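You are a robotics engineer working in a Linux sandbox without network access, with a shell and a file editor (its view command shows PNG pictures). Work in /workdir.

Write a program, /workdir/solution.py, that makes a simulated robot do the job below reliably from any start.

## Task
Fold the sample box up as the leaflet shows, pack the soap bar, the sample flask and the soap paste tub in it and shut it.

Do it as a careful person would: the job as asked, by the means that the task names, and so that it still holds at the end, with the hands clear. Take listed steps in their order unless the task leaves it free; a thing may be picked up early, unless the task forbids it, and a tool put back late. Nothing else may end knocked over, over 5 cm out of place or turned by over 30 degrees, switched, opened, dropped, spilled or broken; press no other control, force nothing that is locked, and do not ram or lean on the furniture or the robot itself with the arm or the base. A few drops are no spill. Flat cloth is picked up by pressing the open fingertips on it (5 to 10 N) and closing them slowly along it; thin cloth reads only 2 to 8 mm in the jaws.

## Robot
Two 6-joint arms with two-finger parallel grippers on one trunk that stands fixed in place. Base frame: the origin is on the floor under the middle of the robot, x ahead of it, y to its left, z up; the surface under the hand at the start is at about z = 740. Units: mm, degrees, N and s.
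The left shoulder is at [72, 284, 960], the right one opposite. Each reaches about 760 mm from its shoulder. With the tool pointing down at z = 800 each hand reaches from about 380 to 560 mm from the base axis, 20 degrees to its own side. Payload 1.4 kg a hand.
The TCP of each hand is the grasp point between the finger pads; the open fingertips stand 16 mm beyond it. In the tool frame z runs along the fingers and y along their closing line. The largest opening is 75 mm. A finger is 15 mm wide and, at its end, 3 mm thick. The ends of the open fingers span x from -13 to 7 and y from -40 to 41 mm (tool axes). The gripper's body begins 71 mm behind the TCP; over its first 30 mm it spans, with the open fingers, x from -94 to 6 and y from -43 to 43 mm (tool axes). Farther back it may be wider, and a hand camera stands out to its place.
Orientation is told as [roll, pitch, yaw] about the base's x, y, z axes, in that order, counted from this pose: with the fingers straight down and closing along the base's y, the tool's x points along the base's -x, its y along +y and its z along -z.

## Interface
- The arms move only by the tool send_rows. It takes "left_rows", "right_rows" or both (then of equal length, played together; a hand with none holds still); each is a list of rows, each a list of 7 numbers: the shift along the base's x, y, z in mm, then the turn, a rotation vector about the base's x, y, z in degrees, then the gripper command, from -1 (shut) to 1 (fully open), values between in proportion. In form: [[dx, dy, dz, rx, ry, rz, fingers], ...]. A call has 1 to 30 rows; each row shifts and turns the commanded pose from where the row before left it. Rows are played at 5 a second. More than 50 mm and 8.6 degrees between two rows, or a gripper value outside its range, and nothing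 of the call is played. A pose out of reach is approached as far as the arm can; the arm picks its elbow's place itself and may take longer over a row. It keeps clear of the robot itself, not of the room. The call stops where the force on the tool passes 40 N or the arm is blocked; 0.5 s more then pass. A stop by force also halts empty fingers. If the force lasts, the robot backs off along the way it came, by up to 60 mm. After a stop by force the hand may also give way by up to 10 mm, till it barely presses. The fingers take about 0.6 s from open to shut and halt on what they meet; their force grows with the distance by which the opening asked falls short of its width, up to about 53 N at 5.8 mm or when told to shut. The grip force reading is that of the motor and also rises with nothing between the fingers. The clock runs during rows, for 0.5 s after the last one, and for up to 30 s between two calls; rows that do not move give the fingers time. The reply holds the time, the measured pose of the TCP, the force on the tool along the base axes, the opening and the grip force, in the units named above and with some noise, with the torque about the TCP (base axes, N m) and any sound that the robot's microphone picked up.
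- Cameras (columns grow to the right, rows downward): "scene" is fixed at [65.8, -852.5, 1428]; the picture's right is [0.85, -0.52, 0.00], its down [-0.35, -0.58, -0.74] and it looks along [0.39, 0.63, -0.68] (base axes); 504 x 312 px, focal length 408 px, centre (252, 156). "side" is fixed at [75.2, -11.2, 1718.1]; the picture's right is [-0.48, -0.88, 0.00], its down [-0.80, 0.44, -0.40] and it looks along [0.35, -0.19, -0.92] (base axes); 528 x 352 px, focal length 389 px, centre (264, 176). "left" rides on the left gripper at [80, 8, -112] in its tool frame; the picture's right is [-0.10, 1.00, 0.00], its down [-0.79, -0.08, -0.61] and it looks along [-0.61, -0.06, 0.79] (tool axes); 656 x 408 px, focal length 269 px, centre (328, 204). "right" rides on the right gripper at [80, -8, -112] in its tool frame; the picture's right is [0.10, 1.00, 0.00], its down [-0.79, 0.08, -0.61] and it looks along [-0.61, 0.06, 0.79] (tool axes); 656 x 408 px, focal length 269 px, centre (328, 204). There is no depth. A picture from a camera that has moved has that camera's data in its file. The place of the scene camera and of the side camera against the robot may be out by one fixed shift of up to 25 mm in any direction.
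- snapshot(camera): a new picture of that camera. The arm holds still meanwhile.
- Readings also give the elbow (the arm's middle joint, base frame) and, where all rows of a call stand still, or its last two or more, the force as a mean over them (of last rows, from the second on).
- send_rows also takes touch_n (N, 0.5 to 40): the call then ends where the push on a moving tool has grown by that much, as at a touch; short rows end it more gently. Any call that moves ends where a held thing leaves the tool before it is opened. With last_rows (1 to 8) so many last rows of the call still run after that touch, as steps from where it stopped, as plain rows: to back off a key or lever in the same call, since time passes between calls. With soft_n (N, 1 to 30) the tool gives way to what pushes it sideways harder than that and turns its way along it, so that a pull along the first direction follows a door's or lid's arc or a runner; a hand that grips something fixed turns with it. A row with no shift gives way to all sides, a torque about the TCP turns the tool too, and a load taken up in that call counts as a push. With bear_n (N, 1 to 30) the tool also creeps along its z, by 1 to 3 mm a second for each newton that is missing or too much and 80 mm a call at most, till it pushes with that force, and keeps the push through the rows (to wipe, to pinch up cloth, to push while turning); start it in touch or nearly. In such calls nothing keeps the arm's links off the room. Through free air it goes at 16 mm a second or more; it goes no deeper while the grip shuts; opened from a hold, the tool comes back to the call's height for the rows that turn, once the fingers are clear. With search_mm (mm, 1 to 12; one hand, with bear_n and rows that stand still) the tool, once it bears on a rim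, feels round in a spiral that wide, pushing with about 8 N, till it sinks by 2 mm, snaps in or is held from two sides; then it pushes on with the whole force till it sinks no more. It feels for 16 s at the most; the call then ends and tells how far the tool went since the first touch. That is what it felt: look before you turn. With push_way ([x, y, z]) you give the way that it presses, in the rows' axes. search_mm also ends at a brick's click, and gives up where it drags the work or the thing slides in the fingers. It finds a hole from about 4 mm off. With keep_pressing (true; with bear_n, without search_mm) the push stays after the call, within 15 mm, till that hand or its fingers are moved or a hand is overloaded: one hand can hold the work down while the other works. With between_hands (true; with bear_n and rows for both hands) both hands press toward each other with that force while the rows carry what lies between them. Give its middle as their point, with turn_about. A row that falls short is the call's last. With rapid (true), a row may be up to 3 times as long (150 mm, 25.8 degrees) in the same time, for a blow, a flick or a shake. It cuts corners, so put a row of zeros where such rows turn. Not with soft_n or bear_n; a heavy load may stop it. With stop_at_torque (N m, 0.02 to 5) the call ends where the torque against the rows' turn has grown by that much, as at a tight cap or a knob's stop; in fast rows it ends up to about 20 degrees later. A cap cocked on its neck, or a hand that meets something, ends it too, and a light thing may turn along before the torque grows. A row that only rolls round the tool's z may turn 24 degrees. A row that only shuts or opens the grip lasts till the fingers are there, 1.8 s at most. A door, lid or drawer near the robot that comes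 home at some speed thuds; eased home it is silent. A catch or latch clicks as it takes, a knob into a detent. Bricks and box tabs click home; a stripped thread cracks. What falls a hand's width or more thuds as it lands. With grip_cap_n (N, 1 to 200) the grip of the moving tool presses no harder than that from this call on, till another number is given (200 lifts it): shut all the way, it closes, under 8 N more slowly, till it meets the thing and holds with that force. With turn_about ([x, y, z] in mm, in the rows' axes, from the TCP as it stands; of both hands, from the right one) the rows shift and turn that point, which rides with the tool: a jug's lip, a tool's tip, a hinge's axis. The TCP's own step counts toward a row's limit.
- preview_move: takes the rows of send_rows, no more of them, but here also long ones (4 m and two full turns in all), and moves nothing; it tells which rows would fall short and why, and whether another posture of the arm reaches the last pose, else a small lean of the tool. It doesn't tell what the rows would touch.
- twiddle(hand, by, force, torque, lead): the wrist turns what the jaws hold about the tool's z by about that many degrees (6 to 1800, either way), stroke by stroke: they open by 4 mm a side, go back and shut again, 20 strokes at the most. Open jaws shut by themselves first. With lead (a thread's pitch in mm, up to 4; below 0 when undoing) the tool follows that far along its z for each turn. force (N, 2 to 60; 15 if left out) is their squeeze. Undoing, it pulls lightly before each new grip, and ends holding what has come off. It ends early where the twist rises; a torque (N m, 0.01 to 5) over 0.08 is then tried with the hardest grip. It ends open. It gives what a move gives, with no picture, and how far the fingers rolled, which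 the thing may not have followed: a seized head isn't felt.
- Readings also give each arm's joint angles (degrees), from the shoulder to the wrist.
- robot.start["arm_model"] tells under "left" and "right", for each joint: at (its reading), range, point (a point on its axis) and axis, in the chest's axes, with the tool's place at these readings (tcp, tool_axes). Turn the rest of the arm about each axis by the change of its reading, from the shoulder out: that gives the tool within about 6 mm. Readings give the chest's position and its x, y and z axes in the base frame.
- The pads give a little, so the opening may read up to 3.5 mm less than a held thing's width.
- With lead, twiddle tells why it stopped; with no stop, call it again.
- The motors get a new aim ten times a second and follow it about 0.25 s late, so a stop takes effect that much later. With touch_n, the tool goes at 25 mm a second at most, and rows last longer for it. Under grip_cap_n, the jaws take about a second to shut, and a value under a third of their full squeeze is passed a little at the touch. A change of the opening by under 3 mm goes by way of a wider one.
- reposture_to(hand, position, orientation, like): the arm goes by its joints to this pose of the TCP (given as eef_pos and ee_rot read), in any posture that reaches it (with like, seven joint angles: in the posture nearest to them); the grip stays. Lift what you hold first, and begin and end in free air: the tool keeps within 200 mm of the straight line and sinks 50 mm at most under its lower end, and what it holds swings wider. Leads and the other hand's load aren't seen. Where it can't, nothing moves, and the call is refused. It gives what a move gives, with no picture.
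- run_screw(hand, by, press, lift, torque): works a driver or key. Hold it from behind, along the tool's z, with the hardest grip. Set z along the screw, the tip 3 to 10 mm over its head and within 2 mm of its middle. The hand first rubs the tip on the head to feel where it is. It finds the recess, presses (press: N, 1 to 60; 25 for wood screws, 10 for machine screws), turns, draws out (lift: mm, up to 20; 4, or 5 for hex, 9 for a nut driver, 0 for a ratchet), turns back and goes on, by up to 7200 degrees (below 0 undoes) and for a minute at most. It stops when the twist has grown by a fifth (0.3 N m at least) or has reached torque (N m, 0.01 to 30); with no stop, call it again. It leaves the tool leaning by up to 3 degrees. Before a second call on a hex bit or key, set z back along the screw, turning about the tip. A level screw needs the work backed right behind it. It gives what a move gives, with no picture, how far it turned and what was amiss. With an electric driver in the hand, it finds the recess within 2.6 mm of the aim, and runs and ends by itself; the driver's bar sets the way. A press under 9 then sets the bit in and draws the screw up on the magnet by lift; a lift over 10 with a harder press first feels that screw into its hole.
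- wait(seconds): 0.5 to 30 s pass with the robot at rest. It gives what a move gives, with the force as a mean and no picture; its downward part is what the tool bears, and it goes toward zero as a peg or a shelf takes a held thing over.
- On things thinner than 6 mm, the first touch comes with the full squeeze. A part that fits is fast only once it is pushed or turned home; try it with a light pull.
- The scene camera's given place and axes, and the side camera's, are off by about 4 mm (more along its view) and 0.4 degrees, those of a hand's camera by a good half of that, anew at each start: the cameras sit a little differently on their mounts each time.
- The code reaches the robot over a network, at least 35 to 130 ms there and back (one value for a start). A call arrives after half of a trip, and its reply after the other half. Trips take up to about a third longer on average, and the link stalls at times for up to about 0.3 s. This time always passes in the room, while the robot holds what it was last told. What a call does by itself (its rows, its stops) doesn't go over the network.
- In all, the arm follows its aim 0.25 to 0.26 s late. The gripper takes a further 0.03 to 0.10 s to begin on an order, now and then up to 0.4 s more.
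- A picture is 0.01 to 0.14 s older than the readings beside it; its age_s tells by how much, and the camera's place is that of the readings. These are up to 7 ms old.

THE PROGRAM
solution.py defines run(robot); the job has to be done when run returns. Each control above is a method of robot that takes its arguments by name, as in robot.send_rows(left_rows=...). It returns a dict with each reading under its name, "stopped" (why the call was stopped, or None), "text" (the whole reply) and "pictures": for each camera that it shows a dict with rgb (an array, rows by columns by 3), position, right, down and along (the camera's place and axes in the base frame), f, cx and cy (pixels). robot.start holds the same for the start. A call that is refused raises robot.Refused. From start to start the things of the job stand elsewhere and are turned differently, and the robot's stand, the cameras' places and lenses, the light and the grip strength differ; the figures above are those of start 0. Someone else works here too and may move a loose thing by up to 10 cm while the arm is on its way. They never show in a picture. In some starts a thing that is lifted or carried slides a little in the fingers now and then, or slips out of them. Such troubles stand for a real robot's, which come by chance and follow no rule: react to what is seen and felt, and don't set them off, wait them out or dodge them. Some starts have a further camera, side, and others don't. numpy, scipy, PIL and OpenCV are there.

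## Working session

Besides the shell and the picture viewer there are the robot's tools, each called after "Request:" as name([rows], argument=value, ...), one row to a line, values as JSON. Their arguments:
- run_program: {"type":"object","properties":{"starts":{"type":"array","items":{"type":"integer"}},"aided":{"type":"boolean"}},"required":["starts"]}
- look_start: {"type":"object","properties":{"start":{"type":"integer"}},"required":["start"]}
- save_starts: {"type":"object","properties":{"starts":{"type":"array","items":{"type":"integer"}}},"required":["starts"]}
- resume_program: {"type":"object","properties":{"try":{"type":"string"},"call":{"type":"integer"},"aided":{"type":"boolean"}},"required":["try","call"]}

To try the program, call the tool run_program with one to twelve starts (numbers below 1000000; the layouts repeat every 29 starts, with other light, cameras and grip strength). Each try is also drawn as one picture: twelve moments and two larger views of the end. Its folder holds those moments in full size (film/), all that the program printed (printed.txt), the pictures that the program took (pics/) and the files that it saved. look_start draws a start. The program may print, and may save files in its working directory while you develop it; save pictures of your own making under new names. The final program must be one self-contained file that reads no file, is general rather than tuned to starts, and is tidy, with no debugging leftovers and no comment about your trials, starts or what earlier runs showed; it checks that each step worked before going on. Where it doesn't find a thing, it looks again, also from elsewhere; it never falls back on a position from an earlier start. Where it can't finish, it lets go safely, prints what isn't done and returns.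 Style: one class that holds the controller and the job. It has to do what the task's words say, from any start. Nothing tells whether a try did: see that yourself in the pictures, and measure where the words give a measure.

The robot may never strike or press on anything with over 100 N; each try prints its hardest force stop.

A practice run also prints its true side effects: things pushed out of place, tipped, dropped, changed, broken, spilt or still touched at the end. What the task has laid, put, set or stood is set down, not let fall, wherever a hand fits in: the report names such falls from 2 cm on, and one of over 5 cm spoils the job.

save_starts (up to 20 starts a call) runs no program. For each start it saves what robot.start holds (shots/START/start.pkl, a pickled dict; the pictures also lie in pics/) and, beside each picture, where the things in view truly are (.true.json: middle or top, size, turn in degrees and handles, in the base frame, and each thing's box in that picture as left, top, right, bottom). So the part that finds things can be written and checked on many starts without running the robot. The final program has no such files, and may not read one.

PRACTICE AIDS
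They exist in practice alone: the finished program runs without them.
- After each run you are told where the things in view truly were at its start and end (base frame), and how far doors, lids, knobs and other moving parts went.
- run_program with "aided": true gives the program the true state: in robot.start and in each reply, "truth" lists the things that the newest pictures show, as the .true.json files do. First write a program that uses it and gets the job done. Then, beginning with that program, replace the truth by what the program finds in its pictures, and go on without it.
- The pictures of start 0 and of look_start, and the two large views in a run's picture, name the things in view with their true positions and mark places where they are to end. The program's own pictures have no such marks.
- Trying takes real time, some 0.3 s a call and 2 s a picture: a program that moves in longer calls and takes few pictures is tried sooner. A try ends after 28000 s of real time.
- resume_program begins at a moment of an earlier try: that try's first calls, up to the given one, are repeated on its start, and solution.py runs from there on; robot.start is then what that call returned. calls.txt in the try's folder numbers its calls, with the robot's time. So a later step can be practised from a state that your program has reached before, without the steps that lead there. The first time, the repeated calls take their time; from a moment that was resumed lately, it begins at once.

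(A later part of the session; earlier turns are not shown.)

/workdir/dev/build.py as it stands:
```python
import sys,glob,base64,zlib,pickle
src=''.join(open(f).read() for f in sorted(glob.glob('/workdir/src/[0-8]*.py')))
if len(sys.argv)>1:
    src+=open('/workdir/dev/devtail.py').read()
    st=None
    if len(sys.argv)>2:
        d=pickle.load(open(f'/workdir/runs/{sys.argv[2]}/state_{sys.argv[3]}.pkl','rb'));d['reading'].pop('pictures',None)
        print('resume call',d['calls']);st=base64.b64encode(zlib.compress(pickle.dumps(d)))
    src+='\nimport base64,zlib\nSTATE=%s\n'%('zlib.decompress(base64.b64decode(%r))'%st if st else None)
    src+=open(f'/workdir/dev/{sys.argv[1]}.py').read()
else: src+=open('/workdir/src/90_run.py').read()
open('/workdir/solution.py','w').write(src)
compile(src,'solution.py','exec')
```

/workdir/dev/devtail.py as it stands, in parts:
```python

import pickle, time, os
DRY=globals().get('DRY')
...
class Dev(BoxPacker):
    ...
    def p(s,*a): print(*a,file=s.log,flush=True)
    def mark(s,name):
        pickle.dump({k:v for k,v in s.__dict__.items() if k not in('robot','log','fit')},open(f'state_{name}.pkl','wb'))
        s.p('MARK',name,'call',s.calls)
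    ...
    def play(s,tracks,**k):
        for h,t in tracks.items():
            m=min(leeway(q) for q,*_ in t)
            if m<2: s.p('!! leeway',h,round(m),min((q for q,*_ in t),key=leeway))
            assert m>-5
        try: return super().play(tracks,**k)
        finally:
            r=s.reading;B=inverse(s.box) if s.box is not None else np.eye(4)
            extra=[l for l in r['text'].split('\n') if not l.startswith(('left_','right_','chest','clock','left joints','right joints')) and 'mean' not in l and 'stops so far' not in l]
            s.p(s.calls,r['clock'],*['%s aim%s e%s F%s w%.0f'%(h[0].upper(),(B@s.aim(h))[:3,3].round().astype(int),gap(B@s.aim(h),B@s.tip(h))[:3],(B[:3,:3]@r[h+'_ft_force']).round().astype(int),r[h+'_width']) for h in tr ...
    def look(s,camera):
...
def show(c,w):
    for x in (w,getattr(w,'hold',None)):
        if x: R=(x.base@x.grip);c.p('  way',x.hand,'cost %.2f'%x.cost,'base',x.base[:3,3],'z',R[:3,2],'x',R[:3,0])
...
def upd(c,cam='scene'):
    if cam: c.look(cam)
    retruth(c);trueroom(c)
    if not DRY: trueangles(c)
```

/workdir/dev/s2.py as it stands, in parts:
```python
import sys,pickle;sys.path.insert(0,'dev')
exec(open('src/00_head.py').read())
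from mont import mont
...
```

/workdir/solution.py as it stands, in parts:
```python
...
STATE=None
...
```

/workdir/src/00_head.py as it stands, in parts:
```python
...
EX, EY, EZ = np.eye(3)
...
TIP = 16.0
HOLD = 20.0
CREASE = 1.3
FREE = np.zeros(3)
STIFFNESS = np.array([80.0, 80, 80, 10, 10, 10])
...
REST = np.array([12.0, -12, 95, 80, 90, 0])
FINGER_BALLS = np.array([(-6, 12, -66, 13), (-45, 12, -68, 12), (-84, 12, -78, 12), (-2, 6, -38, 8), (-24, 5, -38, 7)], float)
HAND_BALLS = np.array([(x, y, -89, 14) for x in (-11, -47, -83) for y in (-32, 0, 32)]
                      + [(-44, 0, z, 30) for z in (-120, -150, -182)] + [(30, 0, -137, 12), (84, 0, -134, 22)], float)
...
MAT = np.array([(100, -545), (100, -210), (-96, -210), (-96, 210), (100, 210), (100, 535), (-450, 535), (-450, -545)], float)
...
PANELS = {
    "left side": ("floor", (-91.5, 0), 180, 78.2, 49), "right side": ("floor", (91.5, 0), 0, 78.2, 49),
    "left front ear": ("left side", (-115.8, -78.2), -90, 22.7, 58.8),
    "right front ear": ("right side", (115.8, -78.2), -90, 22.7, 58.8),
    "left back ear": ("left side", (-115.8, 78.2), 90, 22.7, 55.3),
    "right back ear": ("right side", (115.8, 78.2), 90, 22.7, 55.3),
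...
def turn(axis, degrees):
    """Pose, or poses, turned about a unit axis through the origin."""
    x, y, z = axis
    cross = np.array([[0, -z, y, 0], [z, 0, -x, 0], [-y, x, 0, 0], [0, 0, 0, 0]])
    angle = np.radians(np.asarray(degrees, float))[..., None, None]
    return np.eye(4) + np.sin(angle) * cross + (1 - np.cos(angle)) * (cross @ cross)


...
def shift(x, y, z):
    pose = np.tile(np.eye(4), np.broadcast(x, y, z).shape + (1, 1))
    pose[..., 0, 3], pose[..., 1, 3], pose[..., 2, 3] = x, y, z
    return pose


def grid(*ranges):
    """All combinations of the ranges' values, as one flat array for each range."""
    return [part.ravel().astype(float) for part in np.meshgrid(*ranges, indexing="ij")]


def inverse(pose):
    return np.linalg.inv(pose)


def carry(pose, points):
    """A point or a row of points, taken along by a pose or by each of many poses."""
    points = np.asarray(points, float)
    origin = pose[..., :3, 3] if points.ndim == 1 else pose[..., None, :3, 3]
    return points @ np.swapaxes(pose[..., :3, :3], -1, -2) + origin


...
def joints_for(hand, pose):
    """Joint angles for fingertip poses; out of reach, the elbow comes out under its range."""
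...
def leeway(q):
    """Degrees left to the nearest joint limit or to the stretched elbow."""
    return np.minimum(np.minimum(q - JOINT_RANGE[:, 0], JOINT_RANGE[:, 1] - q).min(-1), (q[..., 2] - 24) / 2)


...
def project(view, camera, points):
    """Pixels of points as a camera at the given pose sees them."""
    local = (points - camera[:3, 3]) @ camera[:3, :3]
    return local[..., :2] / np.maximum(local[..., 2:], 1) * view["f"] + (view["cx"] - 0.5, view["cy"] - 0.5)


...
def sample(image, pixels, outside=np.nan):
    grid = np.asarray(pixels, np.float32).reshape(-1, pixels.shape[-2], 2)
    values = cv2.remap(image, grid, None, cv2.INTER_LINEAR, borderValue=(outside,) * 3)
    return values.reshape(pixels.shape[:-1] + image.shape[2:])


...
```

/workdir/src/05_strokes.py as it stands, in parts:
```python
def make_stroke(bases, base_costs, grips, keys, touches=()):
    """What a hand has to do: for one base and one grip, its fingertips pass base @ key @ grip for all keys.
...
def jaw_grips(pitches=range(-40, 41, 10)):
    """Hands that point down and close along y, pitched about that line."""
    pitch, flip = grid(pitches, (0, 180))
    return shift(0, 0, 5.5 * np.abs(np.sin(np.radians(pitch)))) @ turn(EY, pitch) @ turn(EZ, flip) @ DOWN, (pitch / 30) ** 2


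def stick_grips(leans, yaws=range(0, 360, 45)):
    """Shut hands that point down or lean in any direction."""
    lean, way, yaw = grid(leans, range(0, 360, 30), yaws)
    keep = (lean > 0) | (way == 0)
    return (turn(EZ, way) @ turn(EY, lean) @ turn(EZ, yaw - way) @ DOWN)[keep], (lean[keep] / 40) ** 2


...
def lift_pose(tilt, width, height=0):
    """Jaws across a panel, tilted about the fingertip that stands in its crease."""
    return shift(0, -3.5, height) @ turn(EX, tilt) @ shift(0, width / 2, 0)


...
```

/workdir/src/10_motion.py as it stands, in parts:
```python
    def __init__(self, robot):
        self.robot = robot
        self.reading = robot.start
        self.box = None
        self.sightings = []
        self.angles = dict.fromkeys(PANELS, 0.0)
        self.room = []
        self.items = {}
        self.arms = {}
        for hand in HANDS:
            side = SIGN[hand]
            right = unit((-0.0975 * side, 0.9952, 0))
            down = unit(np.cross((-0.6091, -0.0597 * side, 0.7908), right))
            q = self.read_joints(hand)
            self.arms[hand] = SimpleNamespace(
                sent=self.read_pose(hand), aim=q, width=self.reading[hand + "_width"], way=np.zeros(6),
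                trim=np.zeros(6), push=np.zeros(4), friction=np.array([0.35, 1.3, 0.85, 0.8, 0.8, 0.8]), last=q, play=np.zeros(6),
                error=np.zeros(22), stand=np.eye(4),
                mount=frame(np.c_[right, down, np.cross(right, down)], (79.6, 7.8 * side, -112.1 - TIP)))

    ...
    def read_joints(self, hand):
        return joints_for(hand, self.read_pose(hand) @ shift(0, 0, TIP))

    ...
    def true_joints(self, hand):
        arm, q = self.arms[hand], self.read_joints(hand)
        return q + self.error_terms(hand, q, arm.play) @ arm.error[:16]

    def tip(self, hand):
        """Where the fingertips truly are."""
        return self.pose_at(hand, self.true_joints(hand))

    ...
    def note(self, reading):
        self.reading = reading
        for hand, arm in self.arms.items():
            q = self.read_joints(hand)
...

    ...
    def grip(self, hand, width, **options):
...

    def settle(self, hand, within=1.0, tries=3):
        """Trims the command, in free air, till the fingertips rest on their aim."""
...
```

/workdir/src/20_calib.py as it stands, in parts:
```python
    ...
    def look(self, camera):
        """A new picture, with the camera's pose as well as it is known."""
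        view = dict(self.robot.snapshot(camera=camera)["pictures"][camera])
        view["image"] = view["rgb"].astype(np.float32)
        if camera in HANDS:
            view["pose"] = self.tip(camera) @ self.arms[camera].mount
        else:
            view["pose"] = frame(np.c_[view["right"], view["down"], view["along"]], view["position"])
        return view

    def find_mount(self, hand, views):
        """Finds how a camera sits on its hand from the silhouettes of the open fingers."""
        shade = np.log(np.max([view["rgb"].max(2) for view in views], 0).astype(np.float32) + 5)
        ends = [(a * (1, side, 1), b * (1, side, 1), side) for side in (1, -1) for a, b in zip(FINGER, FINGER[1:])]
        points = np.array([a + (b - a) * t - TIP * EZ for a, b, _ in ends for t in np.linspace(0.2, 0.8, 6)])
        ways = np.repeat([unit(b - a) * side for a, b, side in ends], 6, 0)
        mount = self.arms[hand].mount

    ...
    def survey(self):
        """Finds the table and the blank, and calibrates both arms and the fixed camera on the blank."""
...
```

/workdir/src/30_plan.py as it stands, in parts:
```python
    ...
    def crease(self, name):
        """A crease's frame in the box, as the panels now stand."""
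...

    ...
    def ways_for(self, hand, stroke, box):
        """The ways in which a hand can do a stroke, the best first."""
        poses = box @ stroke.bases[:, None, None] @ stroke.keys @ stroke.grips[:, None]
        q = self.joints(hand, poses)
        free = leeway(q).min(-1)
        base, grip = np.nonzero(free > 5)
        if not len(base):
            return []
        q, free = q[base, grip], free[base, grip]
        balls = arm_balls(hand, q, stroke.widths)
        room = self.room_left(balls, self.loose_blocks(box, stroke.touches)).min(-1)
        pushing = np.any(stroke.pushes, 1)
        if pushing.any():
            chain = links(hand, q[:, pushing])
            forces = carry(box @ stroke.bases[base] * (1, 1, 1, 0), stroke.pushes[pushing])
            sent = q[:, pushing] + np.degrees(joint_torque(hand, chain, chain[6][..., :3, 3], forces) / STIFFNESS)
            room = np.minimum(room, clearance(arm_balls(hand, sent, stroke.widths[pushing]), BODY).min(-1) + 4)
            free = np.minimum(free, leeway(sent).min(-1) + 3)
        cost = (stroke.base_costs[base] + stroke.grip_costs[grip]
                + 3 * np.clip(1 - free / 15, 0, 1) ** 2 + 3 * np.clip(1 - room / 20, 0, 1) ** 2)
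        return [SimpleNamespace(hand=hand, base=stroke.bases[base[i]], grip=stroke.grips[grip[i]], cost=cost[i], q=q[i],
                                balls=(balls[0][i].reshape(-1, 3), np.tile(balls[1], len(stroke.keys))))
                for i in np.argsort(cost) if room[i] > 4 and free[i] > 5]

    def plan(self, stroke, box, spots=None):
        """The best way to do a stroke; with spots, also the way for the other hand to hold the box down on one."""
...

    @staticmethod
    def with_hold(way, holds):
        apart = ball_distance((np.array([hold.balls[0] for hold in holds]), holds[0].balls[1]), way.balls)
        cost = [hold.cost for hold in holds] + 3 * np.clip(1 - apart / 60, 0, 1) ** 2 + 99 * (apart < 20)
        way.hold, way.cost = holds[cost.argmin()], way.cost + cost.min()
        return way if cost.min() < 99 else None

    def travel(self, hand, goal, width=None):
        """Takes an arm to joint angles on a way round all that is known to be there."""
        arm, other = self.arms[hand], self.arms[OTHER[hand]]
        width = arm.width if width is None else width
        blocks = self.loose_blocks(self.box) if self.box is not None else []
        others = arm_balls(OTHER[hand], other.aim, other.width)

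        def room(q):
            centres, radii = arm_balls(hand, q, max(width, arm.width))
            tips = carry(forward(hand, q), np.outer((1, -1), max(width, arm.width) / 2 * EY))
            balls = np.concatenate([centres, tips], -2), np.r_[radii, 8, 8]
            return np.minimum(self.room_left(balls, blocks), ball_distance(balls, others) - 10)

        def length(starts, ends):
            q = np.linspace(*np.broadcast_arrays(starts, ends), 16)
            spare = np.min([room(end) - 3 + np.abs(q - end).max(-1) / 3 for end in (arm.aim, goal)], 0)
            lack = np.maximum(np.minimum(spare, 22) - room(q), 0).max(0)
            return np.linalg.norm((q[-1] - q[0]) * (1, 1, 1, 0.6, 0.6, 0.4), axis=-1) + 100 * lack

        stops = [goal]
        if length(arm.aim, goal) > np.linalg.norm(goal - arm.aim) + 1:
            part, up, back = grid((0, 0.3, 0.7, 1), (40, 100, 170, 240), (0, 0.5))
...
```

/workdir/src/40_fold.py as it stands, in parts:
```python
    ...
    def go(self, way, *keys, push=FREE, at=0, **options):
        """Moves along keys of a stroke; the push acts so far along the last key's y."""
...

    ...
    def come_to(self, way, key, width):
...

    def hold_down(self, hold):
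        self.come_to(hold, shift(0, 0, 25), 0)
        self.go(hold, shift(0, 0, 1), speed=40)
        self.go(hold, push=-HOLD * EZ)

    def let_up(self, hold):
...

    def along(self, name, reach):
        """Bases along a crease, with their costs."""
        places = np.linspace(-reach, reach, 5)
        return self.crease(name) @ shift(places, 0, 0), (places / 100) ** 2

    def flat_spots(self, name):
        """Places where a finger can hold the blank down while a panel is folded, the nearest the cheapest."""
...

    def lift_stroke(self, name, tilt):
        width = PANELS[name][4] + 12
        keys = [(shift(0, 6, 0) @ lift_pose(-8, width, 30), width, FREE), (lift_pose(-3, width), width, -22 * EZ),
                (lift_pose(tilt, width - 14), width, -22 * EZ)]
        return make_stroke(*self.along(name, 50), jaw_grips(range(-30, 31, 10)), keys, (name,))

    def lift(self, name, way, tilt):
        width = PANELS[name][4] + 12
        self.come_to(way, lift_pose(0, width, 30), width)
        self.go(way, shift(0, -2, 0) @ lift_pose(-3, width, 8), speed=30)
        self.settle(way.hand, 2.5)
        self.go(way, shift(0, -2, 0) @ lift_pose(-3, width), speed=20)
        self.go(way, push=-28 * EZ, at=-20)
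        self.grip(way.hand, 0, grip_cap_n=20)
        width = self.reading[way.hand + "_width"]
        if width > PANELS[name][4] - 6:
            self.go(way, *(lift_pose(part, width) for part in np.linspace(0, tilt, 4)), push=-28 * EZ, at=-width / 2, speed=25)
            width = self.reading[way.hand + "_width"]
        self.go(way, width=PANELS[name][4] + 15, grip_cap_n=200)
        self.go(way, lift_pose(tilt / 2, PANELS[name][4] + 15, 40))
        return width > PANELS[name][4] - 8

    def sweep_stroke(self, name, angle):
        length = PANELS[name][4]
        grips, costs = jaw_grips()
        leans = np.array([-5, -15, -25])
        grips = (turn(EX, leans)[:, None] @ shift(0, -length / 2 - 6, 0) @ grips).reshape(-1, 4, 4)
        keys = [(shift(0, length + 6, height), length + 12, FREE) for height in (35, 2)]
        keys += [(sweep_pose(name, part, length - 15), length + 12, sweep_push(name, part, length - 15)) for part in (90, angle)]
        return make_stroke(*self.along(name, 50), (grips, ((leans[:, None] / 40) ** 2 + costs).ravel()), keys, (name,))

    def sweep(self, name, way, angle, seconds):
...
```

```bash
cd /workdir && python3 - <<'E'
s=open('src/20_calib.py').read()
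s=s.replace('''        view["image"] = view["rgb"].astype(np.float32)
''','')
s=s.replace('''view["position"])
        return view
''','''view["position"])
        image = view["rgb"].astype(np.float32)
        if camera not in self.whites and self.box is not None:
            x, y = grid(range(-80, 81, 10), range(-120, 121, 10))
            colours = sample(image, project(view, view["pose"], carry(self.box, np.c_[x, y, 0 * x])), 0)
            self.whites[camera] = np.median(colours[colours[:, 0] >= np.percentile(colours[:, 0], 70)], 0)
        white = self.whites.get(camera, np.median(image[image.min(2) >= np.percentile(image.min(2), 80)], 0))
        view["image"] = image * (170 / np.maximum(white, 60))
        return view
''')
open('src/20_calib.py','w').write(s)
s=open('src/10_motion.py').read()
s=s.replace("        self.items = {}\n","        self.items = {}\n        self.whites = {}\n")
open('src/10_motion.py','w').write(s)
s=open('dev/devtail.py').read()
s=s.replace("F%s w%.0f'%","F%s w%.1f g%.0f'%").replace("r[h+'_width']) for h in tracks]","r[h+'_width'],r[h+'_gripper_force']) for h in tracks]")
open('dev/devtail.py','w').write(s)
E
sed -i 's/log.txt$/log.txt | sed "s\/  *\/ \/g;s\/\\[ \/[\/g;s\/ \\]\/]\/g" | cut -c1-170/' dev/l
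cat > dev/f2.py <<'E'
def trial(c,n,way,short,P,t0,tilts,speed=25):
    L=PANELS[n][4];w=L+14;h=way.hand
    c.p('--- trial',n,short,P,t0)
    P0=lambda z:shift(0,L/2,z)@turn(EX,t0)
    c.come_to(way,P0(25),w)
    c.go(way,P0(6),speed=30);c.settle(h,3)
    c.go(way,P0(0),speed=30,push=-4*EZ)
    c.go(way,push=-P*EZ,at=-12)
    c.go(way,push=-P*EZ,at=-12,width=L+4)
    c.grip(h,L-short);c.look(h)
    w=c.reading[h+'_width']
    for t in tilts:
        c.go(way,shift(0,0,-1)@turn(EX,t)@shift(0,w/2,0),push=-P*EZ,at=-w/2,speed=speed)
        ok=c.reading[h+'_width']>L-short+1
        if not ok: break
    c.look(h)
    c.go(way,width=L+15)
    c.go(way,lift_pose(10,L+15,40))
    upd(c,h)
    return ok
def run(robot):
    c=Dev(robot,STATE);c.survey();c.p('table',c.table[:2]);upd(c);c.mark('cal')
    for n,pit,sets in (('left side',0,((4,20,-3),(6,20,-3),(8,20,-3),(11,20,-3))),('right side',0,((8,8,-3),(8,14,-3),(8,20,-3),(8,26,-3))),('right lid wing',20,((8,20,-3),(11,20,-3),(6,26,-3))),('lid flap',30,((8,20,-3),(11,20,-3),(6,26,-3))),('left lid wing',10,((8,20,-3),(11,20,-3)))):
        for s in sets:
            st=c.lift_stroke(n,30);st.grips,st.grip_costs=jaw_grips((-pit,pit))
            w=c.plan(st,c.box) or c.plan(c.lift_stroke(n,30),c.box);show(c,w)
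            if trial(c,n,w,*s,(7,16,30)): break
        c.travel(w.hand,REST)
    c.mark('a')
E
python3 dev/build.py f2; python3 dev/dry.py 18
```

```text
dry ok 7s
```

Request:
run_program(starts=[18], aided=true)

```text
start 18: the program ran to its end; ended at 282 s after 201 calls; force stops 2, the hardest at 40 N; side effects: none; picture: runs/031_start18/film.png
truly, at the start (base frame, mm): sample box middle [424.0, 93.0, 741.0], turned 34.0 degrees; soap bar middle [553.0, -139.0, 751.0], turned -49.0 degrees; sample box inside top [423.0, 94.0, 743.0], turned 34.0 degrees; sample flask middle [683.0, -185.0, 750.0], turned 19.0 degrees; soap paste tub middle [652.0, -53.0, 750.0], turned 60.0 degrees; sample box left back ear middle [269.0, 117.0, 741.0], turned to 0.0 degrees (shut 90.0, open 0.0); sample box back wall middle [365.0, 181.0, 741.0], turned to -0.0 degrees (shut 90.0, open 0.0); sample box left side middle [328.0, 29.0, 741.0], turned to 0.0 degrees (shut 90.0, open 0.0); sample box left lid wing middle [220.0, 209.0, 741.0], turned to 0.0 degrees (shut 90.0, open 0.0); sample box left front ear middle [388.0, -61.0, 741.0], turned to -0.0 degrees (shut 90.0, open 0.0); sample box lid middle [309.0, 265.0, 741.0], turned to 0.0 degrees (shut 90.0, open 0.0); sample box front wall middle [483.0, 5.0, 741.0], turned to -0.0 degrees (shut 90.0, open 0.0); sample box right back ear middle [462.0, 245.0, 741.0], turned to 0.0 degrees (shut 90.0, open 0.0); sample box right side middle [521.0, 157.0, 741.0], turned to 0.0 degrees (shut 90.0, open 0.0); sample box wall top middle [499.0, -19.0, 741.0], turned to -0.0 degrees (shut 90.0, open 0.0); sample box right lid wing middle [396.0, 327.0, 741.0], turned to 0.0 degrees (shut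 90.0, open 0.0)
truly, at the end (base frame, mm): sample box middle [422.0, 96.0, 742.0], turned 34.0 degrees; soap bar middle [553.0, -139.0, 751.0], turned -49.0 degrees; sample box inside top [421.0, 97.0, 743.0], turned 34.0 degrees; sample flask middle [683.0, -185.0, 750.0], turned 19.0 degrees; soap paste tub middle [652.0, -53.0, 750.0], turned 60.0 degrees; sample box lid middle [305.0, 267.0, 741.0], turned to -0.0 degrees (shut 90.0, open 0.0); sample box left lid wing middle [216.0, 210.0, 742.0], turned to 0.1 degrees (shut 90.0, open 0.0); sample box back wall middle [362.0, 184.0, 741.0], turned to 0.0 degrees (shut 90.0, open 0.0); sample box lid flap middle [251.0, 347.0, 745.0], turned to 11.3 degrees (shut 90.0, open 0.0); sample box left back ear middle [267.0, 118.0, 747.0], turned to -0.1 degrees (shut 90.0, open 0.0); sample box right lid wing middle [391.0, 329.0, 742.0], turned to 0.9 degrees (shut 90.0, open 0.0); sample box right back ear middle [458.0, 248.0, 746.0], turned to 0.9 degrees (shut 90.0, open 0.0); box folding leaflet middle [584.0, 322.0, 873.0], turned -45.0 degrees; sample box left side middle [326.0, 31.0, 747.0], turned to 12.7 degrees (shut 90.0, open 0.0); sample box left front ear middle [387.0, -58.0, 747.0], turned to 0.0 degrees (shut 90.0, open 0.0); sample box right side middle [517.0, 161.0, 746.0], turned to 9.9 degrees (shut 90.0, open 0.0)
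truly, parts that move: sample box left back ear turns from 90 (shut) to 0 (open) degrees: 0 at the start, -0.1 to 9.2 on the way, -0.1 at the end; sample box back wall turns from 90 (shut) to 0 (open) degrees: -0 at the start, -0.2 to 9.1 on the way, 0 at the end; sample box left side turns from 90 (shut) to 0 (open) degrees: 0 at the start, 0 to 36.1 on the way, 12.7 at the end; sample box left lid wing turns from 90 (shut) to 0 (open) degrees: 0 at the start, 0 to 1.5 on the way, 0.1 at the end; sample box left front ear turns from 90 (shut) to 0 (open) degrees: -0 at the start, -0 to 0.5 on the way, 0 at the end; sample box lid turns from 90 (shut) to 0 (open) degrees: 0 at the start, -0.2 to 0.2 on the way, -0 at the end; sample box front wall turns from 90 (shut) to 0 (open) degrees: -0 at the start, -0.3 to 0.5 on the way, 0 at the end; sample box right back ear turns from 90 (shut) to 0 (open) degrees: 0 at the start, 0 to 5.7 on the way, 0.9 at the end
```

```bash
cd /workdir && dev/l | grep -E "calib|table" | tail -2; dev/l cal | grep -v look
```

```text
 calib [421.1 90.9 34.2] rms 0.85 [0.2 0.3 0.7 3.6 1.3 0.7] [0.1 0.6 0.8 -0.4 -0.2 1.]
table [[0.7 -0.7 0. 581.]
/workdir/runs/031_start18
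 way left cost 0.03 base [-91.5 0. 1.4] z [0. 0. -1.] x [0. 1. 0.]
--- trial left side 4 20 -3
35 94.6 L aim[-116 0 26] e[-0.7 1.7 -1.6] F[-1 5 1] w62.9 g0 
36 96.0 L aim[-116 0 7] e[-0.5 0.9 1.2] F[0 -1 2] w62.9 g0 
37 96.8 L aim[-116 0 1] e[-1.1 1.1 -0.8] F[1 0 9] w63.0 g0 
38 98.2 L aim[-116 0 1] e[-2.7 1.2 -3.8] F[1 0 21] w62.7 g0 
39 99.2 L aim[-116 0 1] e[-2.9 1.1 -4.] F[0 -1 22] w54.0 g7 Ls=1 box(422 91 741 y34 t0)
40 100.2 L aim[-116 0 1] e[-3.5 0.8 -4.] F[0 0 21] w46.2 g7 Ls=0 box(424 92 741 y34 t0)
42 101.8 L aim[-114 0 3] e[-4.1 0.6 -2.1] F[-2 2 20] w46.1 g7 Ls=10
43 103.0 L aim[-114 0 7] e[-2.6 0.6 -1.9] F[-3 3 21] w46.4 g6 Ls=18
44 103.9 L aim[-119 0 9] e[0. 0. 0.] F[0 -1 6] w45.0 g0 stopped in row 2 (left hand): the held thing left the tool; the commanded pose is now the measured one stopped in 
46 105.6 L aim[-119 0 9] e[-3.6 0.5 3.1] F[-1 0 6] w63.7 g0 box(425 93 741 y34 t0)
47 107.2 L aim[-120 0 47] e[2.8 5.1 -8.2] F[2 -4 -1] w64.4 g0 box(426 94 742 y34 t0)
 way left cost 0.03 base [-91.5 0. 1.4] z [0. 0. -1.] x [0. 1. 0.]
--- trial left side 6 20 -3
49 108.6 L aim[-116 0 26] e[1.3 3.7 -6.9] F[1 -4 -1] w63.2 g0 
50 110.0 L aim[-116 0 7] e[2.3 1.2 -4.9] F[1 -1 4] w63.2 g0 
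51 111.0 L aim[-116 0 7] e[1. 3. -5.2] F[0 -5 -2] w63.2 g0 
52 112.0 L aim[-116 0 7] e[0.7 1.9 -3.5] F[-1 -1 -2] w63.2 g0 
53 113.0 L aim[-116 0 7] e[-0.1 1.6 0.9] F[-1 -4 -2] w63.2 g0 
54 114.0 L aim[-116 0 1] e[-0.7 -1.8 -1.] F[0 1 9] w62.9 g0 
55 115.4 L aim[-116 0 1] e[-2.5 -2. -3.5] F[1 1 20] w62.9 g0 box(426 94 741 y34 t0)
56 116.6 L aim[-116 0 1] e[-1.7 -1.8 -3.9] F[-1 1 20] w54.2 g8 box(424 93 741 y34 t0)
57 117.6 L aim[-116 0 1] e[-3.1 -2.1 -3.4] F[-2 1 20] w45.5 g15 Ls=3 box(426 94 742 y34 t0)
59 119.2 L aim[-114 0 3] e[-3.6 -2.2 -1.6] F[-3 3 19] w45.5 g14 Ls=11 box(426 94 741 y34 t0)
60 120.5 L aim[-113 0 7] e[-2.6 -2.4 -1.6] F[-3 4 18] w45.5 g14 Ls=20
61 122.6 L aim[-111 0 12] e[-0.5 -2.3 -1.9] F[-4 4 19] w45.5 g16 Ls=34
63 124.3 L aim[-111 0 12] e[-9.1 -1.1 7.1] F[-2 1 3] w63.4 g0 Ls=12
64 125.8 L aim[-120 0 47] e[-2.8 -1.7 1.1] F[1 -6 0] w63.5 g0 box(426 95 742 y34 t0)
66 129.3 L aim[-16 197 308] e[0.6 1. 0.1] F[0 -2 2] w63.5 g0 
 way left cost 0.26 base [91.5 25. 1.4] z [0. 0. -1.] x [-0. 1. 0.]
--- trial right side 8 8 -3
67 132.9 L aim[116 25 26] e[3. 1.4 -7.5] F[-3 5 0] w63.5 g0 
68 134.4 L aim[116 25 7] e[2.2 0.4 -2.2] F[1 0 1] w63.5 g0 
69 135.4 L aim[116 25 7] e[0.4 0.6 -4.3] F[-4 7 1] w63.5 g0 
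70 136.4 L aim[116 25 7] e[-0.5 1.4 -1.8] F[0 0 -2] w63.5 g0 
71 137.4 L aim[116 25 1] e[1.4 -3. -1.4] F[1 -2 8] w63.3 g0 box(426 95 741 y34 t0)
72 138.2 L aim[116 25 1] e[1.3 -3.1 -2.3] F[2 -3 12] w63.3 g0 
73 139.0 L aim[116 25 1] e[0.3 -3.2 -2.5] F[-1 1 12] w54.1 g5 box(428 96 741 y34 t0)
74 140.0 L aim[116 25 1] e[1. -3.8 -2.1] F[0 0 11] w43.0 g9 Rs=1 box(425 94 741 y34 t0)
76 141.5 L aim[113 25 3] e[3.3 -3. 0.9] F[3 -4 8] w43.0 g10 Rs=11
77 142.8 L aim[112 25 6] e[2.5 -2.9 -0.] F[2 -3 8] w41.2 g0 Rs=0 box(425 95 741 y34 t0)
79 143.9 L aim[112 25 6] e[10.7 -3.1 6.4] F[1 -2 3] w64.1 g0 box(423 93 741 y34 t0)
80 145.3 L aim[120 25 47] e[0.2 -3.4 -2.3] F[-2 1 -2] w64.2 g0 box(423 93 742 y34 t0)
 way left cost 0.18 base [91.5 25. 1.4] z [0. 0. -1.] x [-0. 1. 0.]
--- trial right side 8 14 -3
82 146.6 L aim[116 25 26] e[3.7 0.6 -5.8] F[-3 5 0] w63.1 g0 
83 148.0 L aim[116 25 7] e[2.5 0.5 -3.3] F[0 -1 2] w63.1 g0 
84 149.0 L aim[116 25 7] e[-0.5 1.3 -4.6] F[0 -1 -2] w63.1 g0 
85 150.1 L aim[116 25 7] e[0.1 0.4 -2.4] F[-1 1 -2] w63.1 g0 
86 151.1 L aim[116 25 1] e[0.7 -2.6 -1.2] F[0 0 8] w62.7 g0 
87 152.3 L aim[116 25 1] e[0.6 -2.7 -3.7] F[-2 0 14] w62.8 g0 
88 153.3 L aim[116 25 1] e[0.4 -2.9 -3.9] F[-1 0 15] w53.8 g4 box(425 94 741 y34 t0)
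89 154.3 L aim[116 25 1] e[2.3 -4. -3.7] F[-1 1 15] w42.8 g12 Rs=1 box(423 92 741 y33 t0)
91 155.9 L aim[113 25 3] e[3.8 -3.7 -0.5] F[4 -3 13] w42.8 g11 Rs=11
92 157.1 L aim[112 25 6] e[2.7 -3.6 -1.6] F[3 -2 12] w40.3 g0 Rs=0 box(423 93 741 y33 t0)
94 158.7 L aim[112 25 6] e[13.6 -3.4 6.7] F[3 -3 2] w64.0 g0 box(422 91 741 y33 t0)
95 160.2 L aim[120 25 47] e[0.1 -2.7 -1.6] F[-2 0 -2] w64.3 g0 box(422 91 742 y33 t0)
 way left cost 0.22 base [91.5 25. 1.4] z [0. 0. -1.] x [-0. 1. 0.]
--- trial right side 8 20 -3
97 161.5 L aim[116 25 26] e[2.1 1.6 -7.8] F[-4 4 0] w63.5 g0 
98 162.9 L aim[116 25 7] e[2. 0.6 -2.1] F[0 0 1] w63.5 g0 
99 163.9 L aim[116 25 1] e[1.4 0.7 -1.5] F[0 0 8] w63.5 g0 box(422 91 741 y33 t0)
100 165.3 L aim[116 25 1] e[1. 0.4 -5.5] F[1 -2 22] w63.5 g0 
101 166.5 L aim[116 25 1] e[-0.8 0.1 -5.7] F[-1 -1 23] w55.0 g9 box(423 92 741 y33 t0)
102 167.5 L aim[116 25 1] e[0.9 -0.6 -5.6] F[-3 2 23] w43.5 g16 Rbe=1 Rs=2 box(421 91 741 y33 t0)
104 169.1 L aim[113 25 3] e[1.6 -0.2 -2.7] F[2 -3 19] w43.5 g15 Rs=12
105 170.3 L aim[112 25 6] e[0.4 -0.2 -2.4] F[2 -2 20] w43.5 g15 Rs=21
106 171.9 L aim[110 25 11] e[-1.3 -0.5 -2.7] F[2 -2 19] w43.5 g15 Rs=34
108 173.6 L aim[110 25 11] e[8.2 0.3 8.6] F[2 -3 2] w64.6 g0 Rs=10 box(420 90 741 y33 t0)
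109 175.0 L aim[120 25 47] e[9.4 -3.8 -1.1] F[-3 6 0] w64.3 g0 box(419 89 741 y33 t0)
111 178.4 L aim[-11 198 308] e[-0.2 0.7 -0.6] F[0 -3 1] w64.3 g0 
 way left cost 0.69 base [87. 157. 1.4] z [0. -0.3 -0.9] x [-0. 0.9 -0.3]
--- trial right lid wing 8 20 -3
112 181.4 L aim[107 157 28] e[-1.9 1.9 -8.2] F[-1 -2 1] w53.4 g0 
113 182.8 L aim[107 157 9] e[-0.4 0.4 -4.7] F[0 -1 2] w53.4 g0 
114 183.8 L aim[107 157 9] e[1.2 -0.5 -3.1] F[-1 -1 -3] w53.4 g0 
115 184.8 L aim[107 157 9] e[0.7 -0.4 -2.2] F[0 -1 -3] w53.4 g0 
116 185.9 L aim[107 157 3] e[-0.7 1.8 -1.] F[-1 1 8] w53.3 g0 
117 187.3 L aim[107 157 3] e[-0.9 2.6 -3.7] F[-3 0 24] w53.0 g0 
118 188.1 L aim[107 157 3] e[-0.8 2.6 -3.9] F[-3 0 23] w43.4 g3 box(421 91 742 y32 t0)
119 189.1 L aim[107 157 3] e[-0.4 2.4 -3.8] F[-2 0 23] w31.4 g5 Rw=1 box(422 92 742 y33 t0)
121 190.6 L aim[102 157 4] e[0.6 2.3 -1.7] F[2 -2 17] w30.7 g0 
123 192.4 L aim[102 157 4] e[13. 0.5 4.6] F[3 0 2] w54.3 g0 box(422 91 742 y33 t0)
124 193.9 L aim[110 157 48] e[3.3 1.7 -1.3] F[0 0 -3] w54.4 g0 
 way left cost 0.75 base [87. 157. 1.3] z [0. -0.3 -0.9] x [-0. 0.9 -0.3]
--- trial right lid wing 11 20 -3
126 195.2 L aim[107 157 28] e[2.1 1.6 -6.4] F[-3 1 1] w53.3 g0 
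127 196.7 L aim[107 157 9] e[-0.3 1.7 -5.7] F[0 0 2] w53.3 g0 
128 197.8 L aim[107 157 9] e[2.9 -1.8 -1.7] F[0 -2 -3] w53.3 g0 
129 198.8 L aim[107 157 9] e[2.4 -2. -1.4] F[1 -2 -2] w53.3 g0 
130 199.8 L aim[107 157 9] e[-0.8 0.5 -1.6] F[1 -1 -3] w53.3 g0 
131 201.0 L aim[104 158 4] e[0. 0. 0.] F[-1 1 3] w53.2 g0 stopped in row 1 (left hand): the force on the tool passed its limit at 40 N (the readings are from after the st
132 202.4 L aim[104 158 4] e[-0.8 1.8 -2.7] F[-2 0 12] w53.2 g0 
133 203.4 L aim[104 158 4] e[0.1 2.4 -3.2] F[-1 0 12] w43.6 g2 box(423 92 742 y33 t0)
134 204.4 L aim[104 158 4] e[0.2 2. -2.9] F[0 -1 12] w28.5 g5 Rw=2 box(423 93 742 y33 t0)
136 205.9 L aim[101 157 4] e[-0.9 4.4 -1.6] F[4 -2 12] w27.3 g0 Rw=1
138 207.7 L aim[101 157 4] e[11.3 2.3 5.3] F[2 -1 -1] w54.0 g0 box(422 92 741 y34 t0)
139 209.1 L aim[110 157 48] e[-1.9 4.4 0.6] F[0 0 -2] w54.2 g0 box(422 91 742 y34 t0)
 way left cost 0.70 base [87. 157. 1.4] z [0. -0.3 -0.9] x [-0. 0.9 -0.3]
--- trial right lid wing 6 26 -3
141 210.4 L aim[107 157 28] e[-0. 3. -4.1] F[-3 2 0] w52.6 g0 
142 211.8 L aim[107 157 9] e[-1.8 3. -1.8] F[-1 0 2] w52.6 g0 
143 212.8 L aim[107 157 9] e[0.9 -1.6 -0.7] F[1 1 -2] w52.6 g0 
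144 214.1 L aim[107 157 4] e[0. 0. 0.] F[-1 0 3] w52.5 g0 stopped in row 2 (left hand): the force on the tool passed its limit at 40 N (the readings are from after the st
145 215.9 L aim[107 157 4] e[-0.2 2.1 -4.5] F[-1 -1 22] w52.5 g0 
146 216.9 L aim[107 157 4] e[-0.9 2.3 -4.6] F[0 -1 21] w43.2 g3 box(424 93 742 y34 t0)
147 217.9 L aim[107 157 4] e[-1.7 2.5 -4.6] F[0 1 20] w35.2 g11 box(424 94 742 y34 t0)
149 219.4 L aim[104 157 4] e[-7.1 3.9 -4.3] F[1 -1 20] w32.8 g0 
151 221.6 L aim[104 157 4] e[7. 0.4 4.] F[1 1 2] w53.9 g0 
152 223.0 L aim[110 157 48] e[2.4 -0.4 -0.2] F[1 1 -3] w54.0 g0 
154 226.1 L aim[-14 197 308] e[0.2 1.7 2.1] F[1 2 -1] w54.0 g0 
 way left cost 3.09 base [-50. 283.4 1.3] z [-0.5 -0. -0.9] x [-0.9 0. 0.5]
--- trial lid flap 8 20 -3
155 229.2 L aim[-50 304 29] e[-9.2 1.8 0.6] F[0 -1 0] w54.0 g0 
156 230.6 L aim[-50 304 10] e[-10.1 1. 0.3] F[-1 0 2] w54.0 g0 
157 231.6 L aim[-50 304 10] e[4.1 -0.5 -0.6] F[0 -1 -3] w54.0 g0 
158 232.6 L aim[-50 304 10] e[-4.7 1.3 -0.2] F[0 -1 2] w54.0 g0 
159 233.6 L aim[-50 304 10] e[4. -1.3 -0.1] F[-2 0 2] w54.0 g0 
160 234.4 L aim[-50 304 4] e[6.3 -1.8 -0.1] F[-1 2 8] w54.0 g0 
161 235.9 L aim[-50 304 4] e[9.4 -2.1 -3.2] F[-3 -1 22] w53.7 g0 
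162 236.9 L aim[-50 304 4] e[9.8 -1.1 -3.4] F[-3 1 23] w45.0 g7 Lw=1 box(424 94 742 y33 t0) flap=1
163 237.9 L aim[-50 304 4] e[10.8 0.2 -3.3] F[-1 3 22] w35.0 g15 Rbe=0 box(425 92 742 y33 t0) flap=2
165 239.5 L aim[-50 300 5] e[10.4 2.4 -1.] F[0 5 24] w34.6 g16 flap=12
166 240.9 L aim[-50 299 8] e[10. 1.8 -0.6] F[0 4 24] w34.6 g16 flap=21
167 242.6 L aim[-50 297 11] e[9.8 0.3 -0.5] F[-1 4 25] w34.6 g15 flap=35
169 244.3 L aim[-50 297 11] e[7.3 6.8 8.4] F[1 3 6] w54.5 g0 box(425 91 741 y33 t0) flap=11
170 245.8 L aim[-50 307 49] e[-1.6 0.5 1.3] F[3 -2 -1] w54.6 g0 box(424 90 742 y34 t0)
172 248.8 L aim[-12 200 308] e[-2.6 0.8 5.2] F[1 1 -3] w54.6 g0 
 way left cost 1.67 base [-87. 157. 1.4] z [0. 0.2 -1.] x [0. 1. 0.2]
--- trial left lid wing 8 20 -3
173 251.8 L aim[-107 157 27] e[-1.1 6.2 -1.8] F[2 1 2] w52.6 g0 
174 253.2 L aim[-107 157 8] e[-0.5 4.3 -1.4] F[1 -1 1] w52.6 g0 
175 254.2 L aim[-107 157 8] e[0.9 0.8 0.2] F[1 0 -1] w52.6 g0 
176 255.1 L aim[-107 157 2] e[1.4 -4.7 -1.3] F[0 0 9] w52.5 g0 
177 256.5 L aim[-107 157 2] e[0.9 -6.3 -3.] F[3 1 22] w52.2 g0 
178 257.6 L aim[-107 157 2] e[0.4 -6.5 -3.4] F[0 1 21] w44.0 g2 box(421 89 742 y35 t0)
179 258.6 L aim[-107 157 2] e[1.7 -7.7 -3.6] F[1 1 21] w31.9 g5 box(418 85 742 y33 t0)
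181 260.1 L aim[-103 157 3] e[0.6 -7.2 -1.8] F[-2 2 20] w30.6 g0 Lw=0
183 261.8 L aim[-103 157 3] e[-10.4 -4.2 3.6] F[-3 1 6] w53.1 g0 Lw=1
184 263.2 L aim[-110 157 47] e[-0.8 -4.9 -0.6] F[-1 0 -2] w53.2 g0 
 way left cost 1.06 base [-87. 157. 1.3] z [0. 0.3 -0.9] x [0. 0.9 0.3]
--- trial left lid wing 11 20 -3
186 264.8 L aim[-107 157 28] e[-1.5 -0.6 -2.4] F[1 4 1] w53.2 g0 
187 266.2 L aim[-107 157 9] e[-2.2 3.3 -0.8] F[1 1 2] w53.2 g0 
188 267.2 L aim[-107 157 9] e[0.6 -1. -1.3] F[-1 -1 -2] w53.2 g0 
189 268.0 L aim[-107 157 3] e[1.3 -7.8 -1.] F[-1 3 8] w53.2 g0 
190 269.4 L aim[-107 157 3] e[2.1 -10.1 -3.8] F[0 3 22] w53.5 g0 box(419 85 742 y33 t0)
191 270.4 L aim[-107 157 3] e[1.1 -9.9 -3.6] F[-2 1 22] w45.1 g10 Lbe=4 Ls=11 Rbe=4 box(419 87 749 y34 t5) bw=5
192 271.4 L aim[-107 157 3] e[-0.5 -10.6 -3.3] F[-2 1 22] w29.6 g10 Lbe=8 Ls=15 Lw=2 Rbe=3 box(423 91 757 y35 t9) bw=9
194 273.0 L aim[-101 157 4] e[-4.9 -10.2 -1.5] F[-6 2 22] w29.8 g8 Lbe=6 Ls=21 Lw=0 Rbe=6 box(424 92 751 y35 t7) bw=7
195 274.2 L aim[-101 157 6] e[-3.9 -9.7 -1.5] F[-3 2 23] w29.6 g7 Lbe=9 Ls=25
196 275.8 L aim[-99 157 9] e[-2.5 -9.1 -1.8] F[-4 2 23] w29.5 g6 Ls=36 Rbe=4 box(424 92 749 y36 t5) bw=5
198 277.6 L aim[-99 157 9] e[-14.2 -7.4 10.2] F[-2 -2 7] w54.3 g0 Lbe=-0 Ls=13 Rbe=1 box(424 92 742 y36 t0) bw=-0
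199 279.0 L aim[-110 157 48] e[-0.8 -0.7 -1.6] F[1 -4 -1] w54.3 g0 box(422 96 742 y34 t0) bw=0
201 281.9 L aim[-14 194 308] e[-1.9 0.9 3.7] F[-2 0 -2] w54.3 g0 
MARK a call 201
```

```bash
cd /workdir && python3 - <<'E'
s=open('src/40_fold.py').read()
i=s.index("    def lift_stroke");j=s.index("    def sweep_stroke")
s=s[:i]+'''    def lift_stroke(self, name, tilt):
        length = PANELS[name][4]
        keys = [(lift_pose(-3, length, 25), length + 14, FREE), (lift_pose(-3, length), length + 14, -PRESS * EZ),
                (lift_pose(tilt, length - 4), length + 14, -PRESS * EZ)]
        return make_stroke(*self.along(name), jaw_grips(range(-30, 31, 10)), keys, (name,))

    def lift(self, name, way, tilt):
        """Grips a flat panel between its edge and its crease and tilts it up; tells whether it came along."""
        length = PANELS[name][4]
        self.come_to(way, lift_pose(-3, length, 25), length + 14)
        self.press(way, lift_pose(-3, length, 1), PRESS, at=-12)
        self.grip(way.hand, length + 2, grip_cap_n=200)
        self.grip(way.hand, length - 13, grip_cap_n=19)
        width = self.reading[way.hand + "_width"]
        if width > length - 10:
            self.go(way, *(lift_pose(part, width, -1) for part in np.linspace(0, tilt, 4)), push=-PRESS * EZ, at=-width / 2, speed=30)
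            width = self.reading[way.hand + "_width"]
        self.go(way, width=length + 15, grip_cap_n=200)
        self.go(way, lift_pose(tilt / 3, length + 8, 40))
        return width > length - 10

'''+s[j:]
s=s.replace('''        self.go(hold, shift(0, 0, 1), speed=40)
        self.go(hold, push=-HOLD * EZ)
''','''        self.press(hold, np.eye(4), HOLD)
''').replace('''    def hold_down(''','''    def press(self, way, key, force, at=0):
        """Sets the fingertips down gently at a key and presses there."""
        self.go(way, shift(0, 0, 6) @ key, speed=30)
        self.settle(way.hand, 3.5, 2)
        self.go(way, key, push=-3 * EZ, speed=5)
        self.go(way, key, push=-force * EZ, at=at)

    def hold_down(''').replace('''    def along(self, name, reach):
        """Bases along a crease, with their costs."""
        places = np.linspace(-reach, reach, 5)
        return self.crease(name) @ shift(places, 0, 0), (places / 100) ** 2
''','''    def along(self, name):
        """Bases along the part of a crease where its panel has the full width, with their costs."""
        places = np.linspace(-1, 1, 5) * (24 if "wing" in name else 50)
        return shift(0, 15 * ("wing" in name), 0) @ self.crease(name) @ shift(places, 0, 0), (places / 100) ** 2
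''').replace("self.along(name, 50)","self.along(name)")
s+='''    @staticmethod
    def ear_pose(name, angle, height=28):
        """A place on the circle on which an ear's outer part swings in."""
        across, along = np.sign(PANELS[name][1])
        return shift(across * (92 - 36 * np.sin(np.radians(angle))), along * (78.2 + 36 * np.cos(np.radians(angle))), height)

    def ear_stroke(self, name):
        keys = [(self.ear_pose(name, angle), 0, FREE) for angle in (-45, 30, 90, 150)] + [(self.ear_pose(name, -45, 70), 0, FREE)]
        return make_stroke([np.eye(4)], [0], stick_grips((0, 15, 30), range(0, 360, 30)), keys, (name,))

    def fold_ear(self, name, way, angle, seconds):
        across, along = np.sign(PANELS[name][1])
        self.come_to(way, self.ear_pose(name, -45, 70), 0)
        self.go(way, self.ear_pose(name, -45), speed=40)
        aim = angle - 35
        self.go(way, *(self.ear_pose(name, part) for part in np.linspace(-30, aim, 12)), speed=30)
        for _ in range(5):
            x, y, _ = carry(inverse(self.box) @ self.tip(way.hand), SHUT_TIPS).T
            miss = angle - np.degrees(np.arctan2(92 - across * x, along * y - 78.2)).max()
            self.p("   miss", miss)
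            if miss < 3:
                break
            aim += min(miss, 25)
            self.go(way, self.ear_pose(name, aim), speed=20)
        self.note(self.robot.wait(seconds=seconds))
        self.go(way, *(self.ear_pose(name, part) for part in np.linspace(aim, 60, 6)), self.ear_pose(name, 60, 70), speed=40)

'''
open('src/40_fold.py','w').write(s)
s=open('src/05_strokes.py').read()
s=s.replace("shift(0, -3.5, height)","shift(0, 0, height)")
open('src/05_strokes.py','w').write(s)
s=open('src/00_head.py').read()
s=s.replace("HOLD = 20.0\n","HOLD = 20.0\nPRESS = 23.0\n").replace("HAND_BALLS = ","SHUT_TIPS = np.array([(x, side * y, z) for x, y, z in ((6, 2.6, 0), (-5, 2.6, 0), (6, 6, -18), (-20, 3, -18)) for side in (1, -1)])\nHAND_BALLS = ",1)
open('src/00_head.py','w').write(s)
s=open('src/30_plan.py').read()
s=s.replace('''            free = np.minimum(free, leeway(sent).min(-1) + 3)
''','''            free = np.minimum(free, leeway(sent).min(-1) + 3)
            inside = (inverse(self.table) @ chain[6])[..., 0, 3] - MAT[:, 0].min() - stroke.widths[pushing] / 2
            room = np.minimum(room, inside.min(-1) - 6)
''')
open('src/30_plan.py','w').write(s)
s=open('dev/devtail.py').read()
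s=s.replace("""        try: return super().play(tracks,**k)
        finally:
""","""        q0={h:s.read_joints(h) for h in tracks}
        try: return super().play(tracks,**k)
        finally:
            with open('moves.pk','ab') as f:
                for h in tracks: a=s.arms[h];pickle.dump((h,sys._getframe(1).f_code.co_name,q0[h],s.read_joints(h),joints_for(h,a.sent@shift(0,0,TIP)),a.way,a.push,a.aim-s.true_joints(h),len(tracks[h])),f)
""").replace("import pickle, time, os","import pickle, time, os, sys")
open('dev/devtail.py','w').write(s)
E
cat > dev/f3.py <<'E'
def run(robot):
    c=Dev(robot,STATE)
    for n,tilt in (('left side',30),('right side',45)):
        for i in range(3):
            w=c.plan(c.lift_stroke(n,tilt),c.box);show(c,w)
            ok=c.lift(n,w,tilt);upd(c,w.hand)
            if ok: break
        c.travel(w.hand,REST)
        w=c.plan(c.sweep_stroke(n,140),c.box,c.flat_spots(n));show(c,w)
        c.hold_down(w.hold);c.sweep(n,w,140,10);upd(c,w.hand);c.travel(w.hand,REST);c.let_up(w.hold);upd(c)
        if DRY: c.angles[n]=85
    c.mark('sides')
    for n,a in (('left front ear',140),('right front ear',150),('left back ear',160),('right back ear',150)):
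        w=c.plan(c.ear_stroke(n),c.box,c.flat_spots(n));show(c,w)
        c.hold_down(w.hold);c.fold_ear(n,w,a,5);upd(c,w.hand);c.travel(w.hand,REST);c.let_up(w.hold);upd(c)
    c.mark('ears')
E
python3 dev/build.py f3 031_start18 cal; python3 dev/dry.py 18
```

```text
resume call 34
dry ok 4s
```

Request:
resume_program(try="031_start18", call=34, aided=true)

```text
start 18: the program ran to its end; ended at 428 s after 158 calls; force stops 1, the hardest at 40 N; side effects: none; picture: runs/032_start18/film.png
truly, at the start (base frame, mm): sample box middle [424.0, 93.0, 741.0], turned 34.0 degrees; soap bar middle [553.0, -139.0, 751.0], turned -49.0 degrees; sample box inside top [423.0, 94.0, 743.0], turned 34.0 degrees; sample flask middle [683.0, -185.0, 750.0], turned 19.0 degrees; soap paste tub middle [652.0, -53.0, 750.0], turned 60.0 degrees; sample box left back ear middle [269.0, 117.0, 741.0], turned to 0.0 degrees (shut 90.0, open 0.0); sample box back wall middle [365.0, 181.0, 741.0], turned to -0.0 degrees (shut 90.0, open 0.0); sample box left side middle [328.0, 29.0, 741.0], turned to 0.0 degrees (shut 90.0, open 0.0); sample box left lid wing middle [220.0, 209.0, 741.0], turned to 0.0 degrees (shut 90.0, open 0.0); sample box left front ear middle [388.0, -61.0, 741.0], turned to -0.0 degrees (shut 90.0, open 0.0); sample box lid middle [309.0, 265.0, 741.0], turned to 0.0 degrees (shut 90.0, open 0.0); sample box front wall middle [483.0, 5.0, 741.0], turned to -0.0 degrees (shut 90.0, open 0.0); sample box right back ear middle [462.0, 245.0, 741.0], turned to 0.0 degrees (shut 90.0, open 0.0); sample box right side middle [521.0, 157.0, 741.0], turned to 0.0 degrees (shut 90.0, open 0.0); sample box wall top middle [499.0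, -19.0, 741.0], turned to -0.0 degrees (shut 90.0, open 0.0); sample box right lid wing middle [396.0, 327.0, 741.0], turned to 0.0 degrees (shut 90.0, open 0.0)
truly, at the end (base frame, mm): sample box middle [444.0, 103.0, 741.0], turned 40.0 degrees; soap bar middle [553.0, -139.0, 751.0], turned -49.0 degrees; sample box inside top [442.0, 105.0, 743.0], turned 40.0 degrees; sample flask middle [683.0, -185.0, 750.0], turned 19.0 degrees; soap paste tub middle [652.0, -53.0, 750.0], turned 60.0 degrees; sample box lid middle [309.0, 261.0, 742.0], turned to -0.0 degrees (shut 90.0, open 0.0); sample box left lid wing middle [226.0, 195.0, 742.0], turned to 0.2 degrees (shut 90.0, open 0.0); sample box right back ear middle [447.0, 246.0, 766.0], turned to 1.5 degrees (shut 90.0, open 0.0); sample box lid flap middle [246.0, 334.0, 742.0], turned to 0.0 degrees (shut 90.0, open 0.0); sample box back wall middle [375.0, 184.0, 742.0], turned to 0.0 degrees (shut 90.0, open 0.0); sample box left back ear middle [288.0, 109.0, 750.0], turned to 0.1 degrees (shut 90.0, open 0.0); sample box right lid wing middle [387.0, 332.0, 742.0], turned to 0.2 degrees (shut 90.0, open 0.0); box folding leaflet middle [584.0, 322.0, 873.0], turned -45.0 degrees; sample box right side middle [516.0, 166.0, 766.0], turned to 80.0 degrees (shut 90.0, open 0.0); sample box left side middle [356.0, 29.0, 750.0], turned to 19.0 degrees (shut 90.0, open 0.0); sample box left front ear middle [426.0, -53.0, 750.0], turned to 0.1 degrees (shut 90.0, open 0.0)
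truly, parts that move: sample box left back ear turns from 90 (shut) to 0 (open) degrees: 0 at the start, 0 to 0.2 on the way, 0.1 at the end; sample box back wall turns from 90 (shut) to 0 (open) degrees: -0 at the start, -5.2 to 0.5 on the way, 0 at the end; sample box left side turns from 90 (shut) to 0 (open) degrees: 0 at the start, 0 to 44 on the way, 19 at the end; sample box left lid wing turns from 90 (shut) to 0 (open) degrees: 0 at the start, 0 to 0.2 on the way, 0.2 at the end; sample box left front ear turns from 90 (shut) to 0 (open) degrees: -0 at the start, -0 to 0.1 on the way, 0.1 at the end; sample box lid turns from 90 (shut) to 0 (open) degrees: 0 at the start, -0.2 to 4 on the way, -0 at the end; sample box front wall turns from 90 (shut) to 0 (open) degrees: -0 at the start, -0.1 to 1.4 on the way, 0.6 at the end; sample box right back ear turns from 90 (shut) to 0 (open) degrees: 0 at the start, -1 to 14.9 on the way, 1.5 at the end
```

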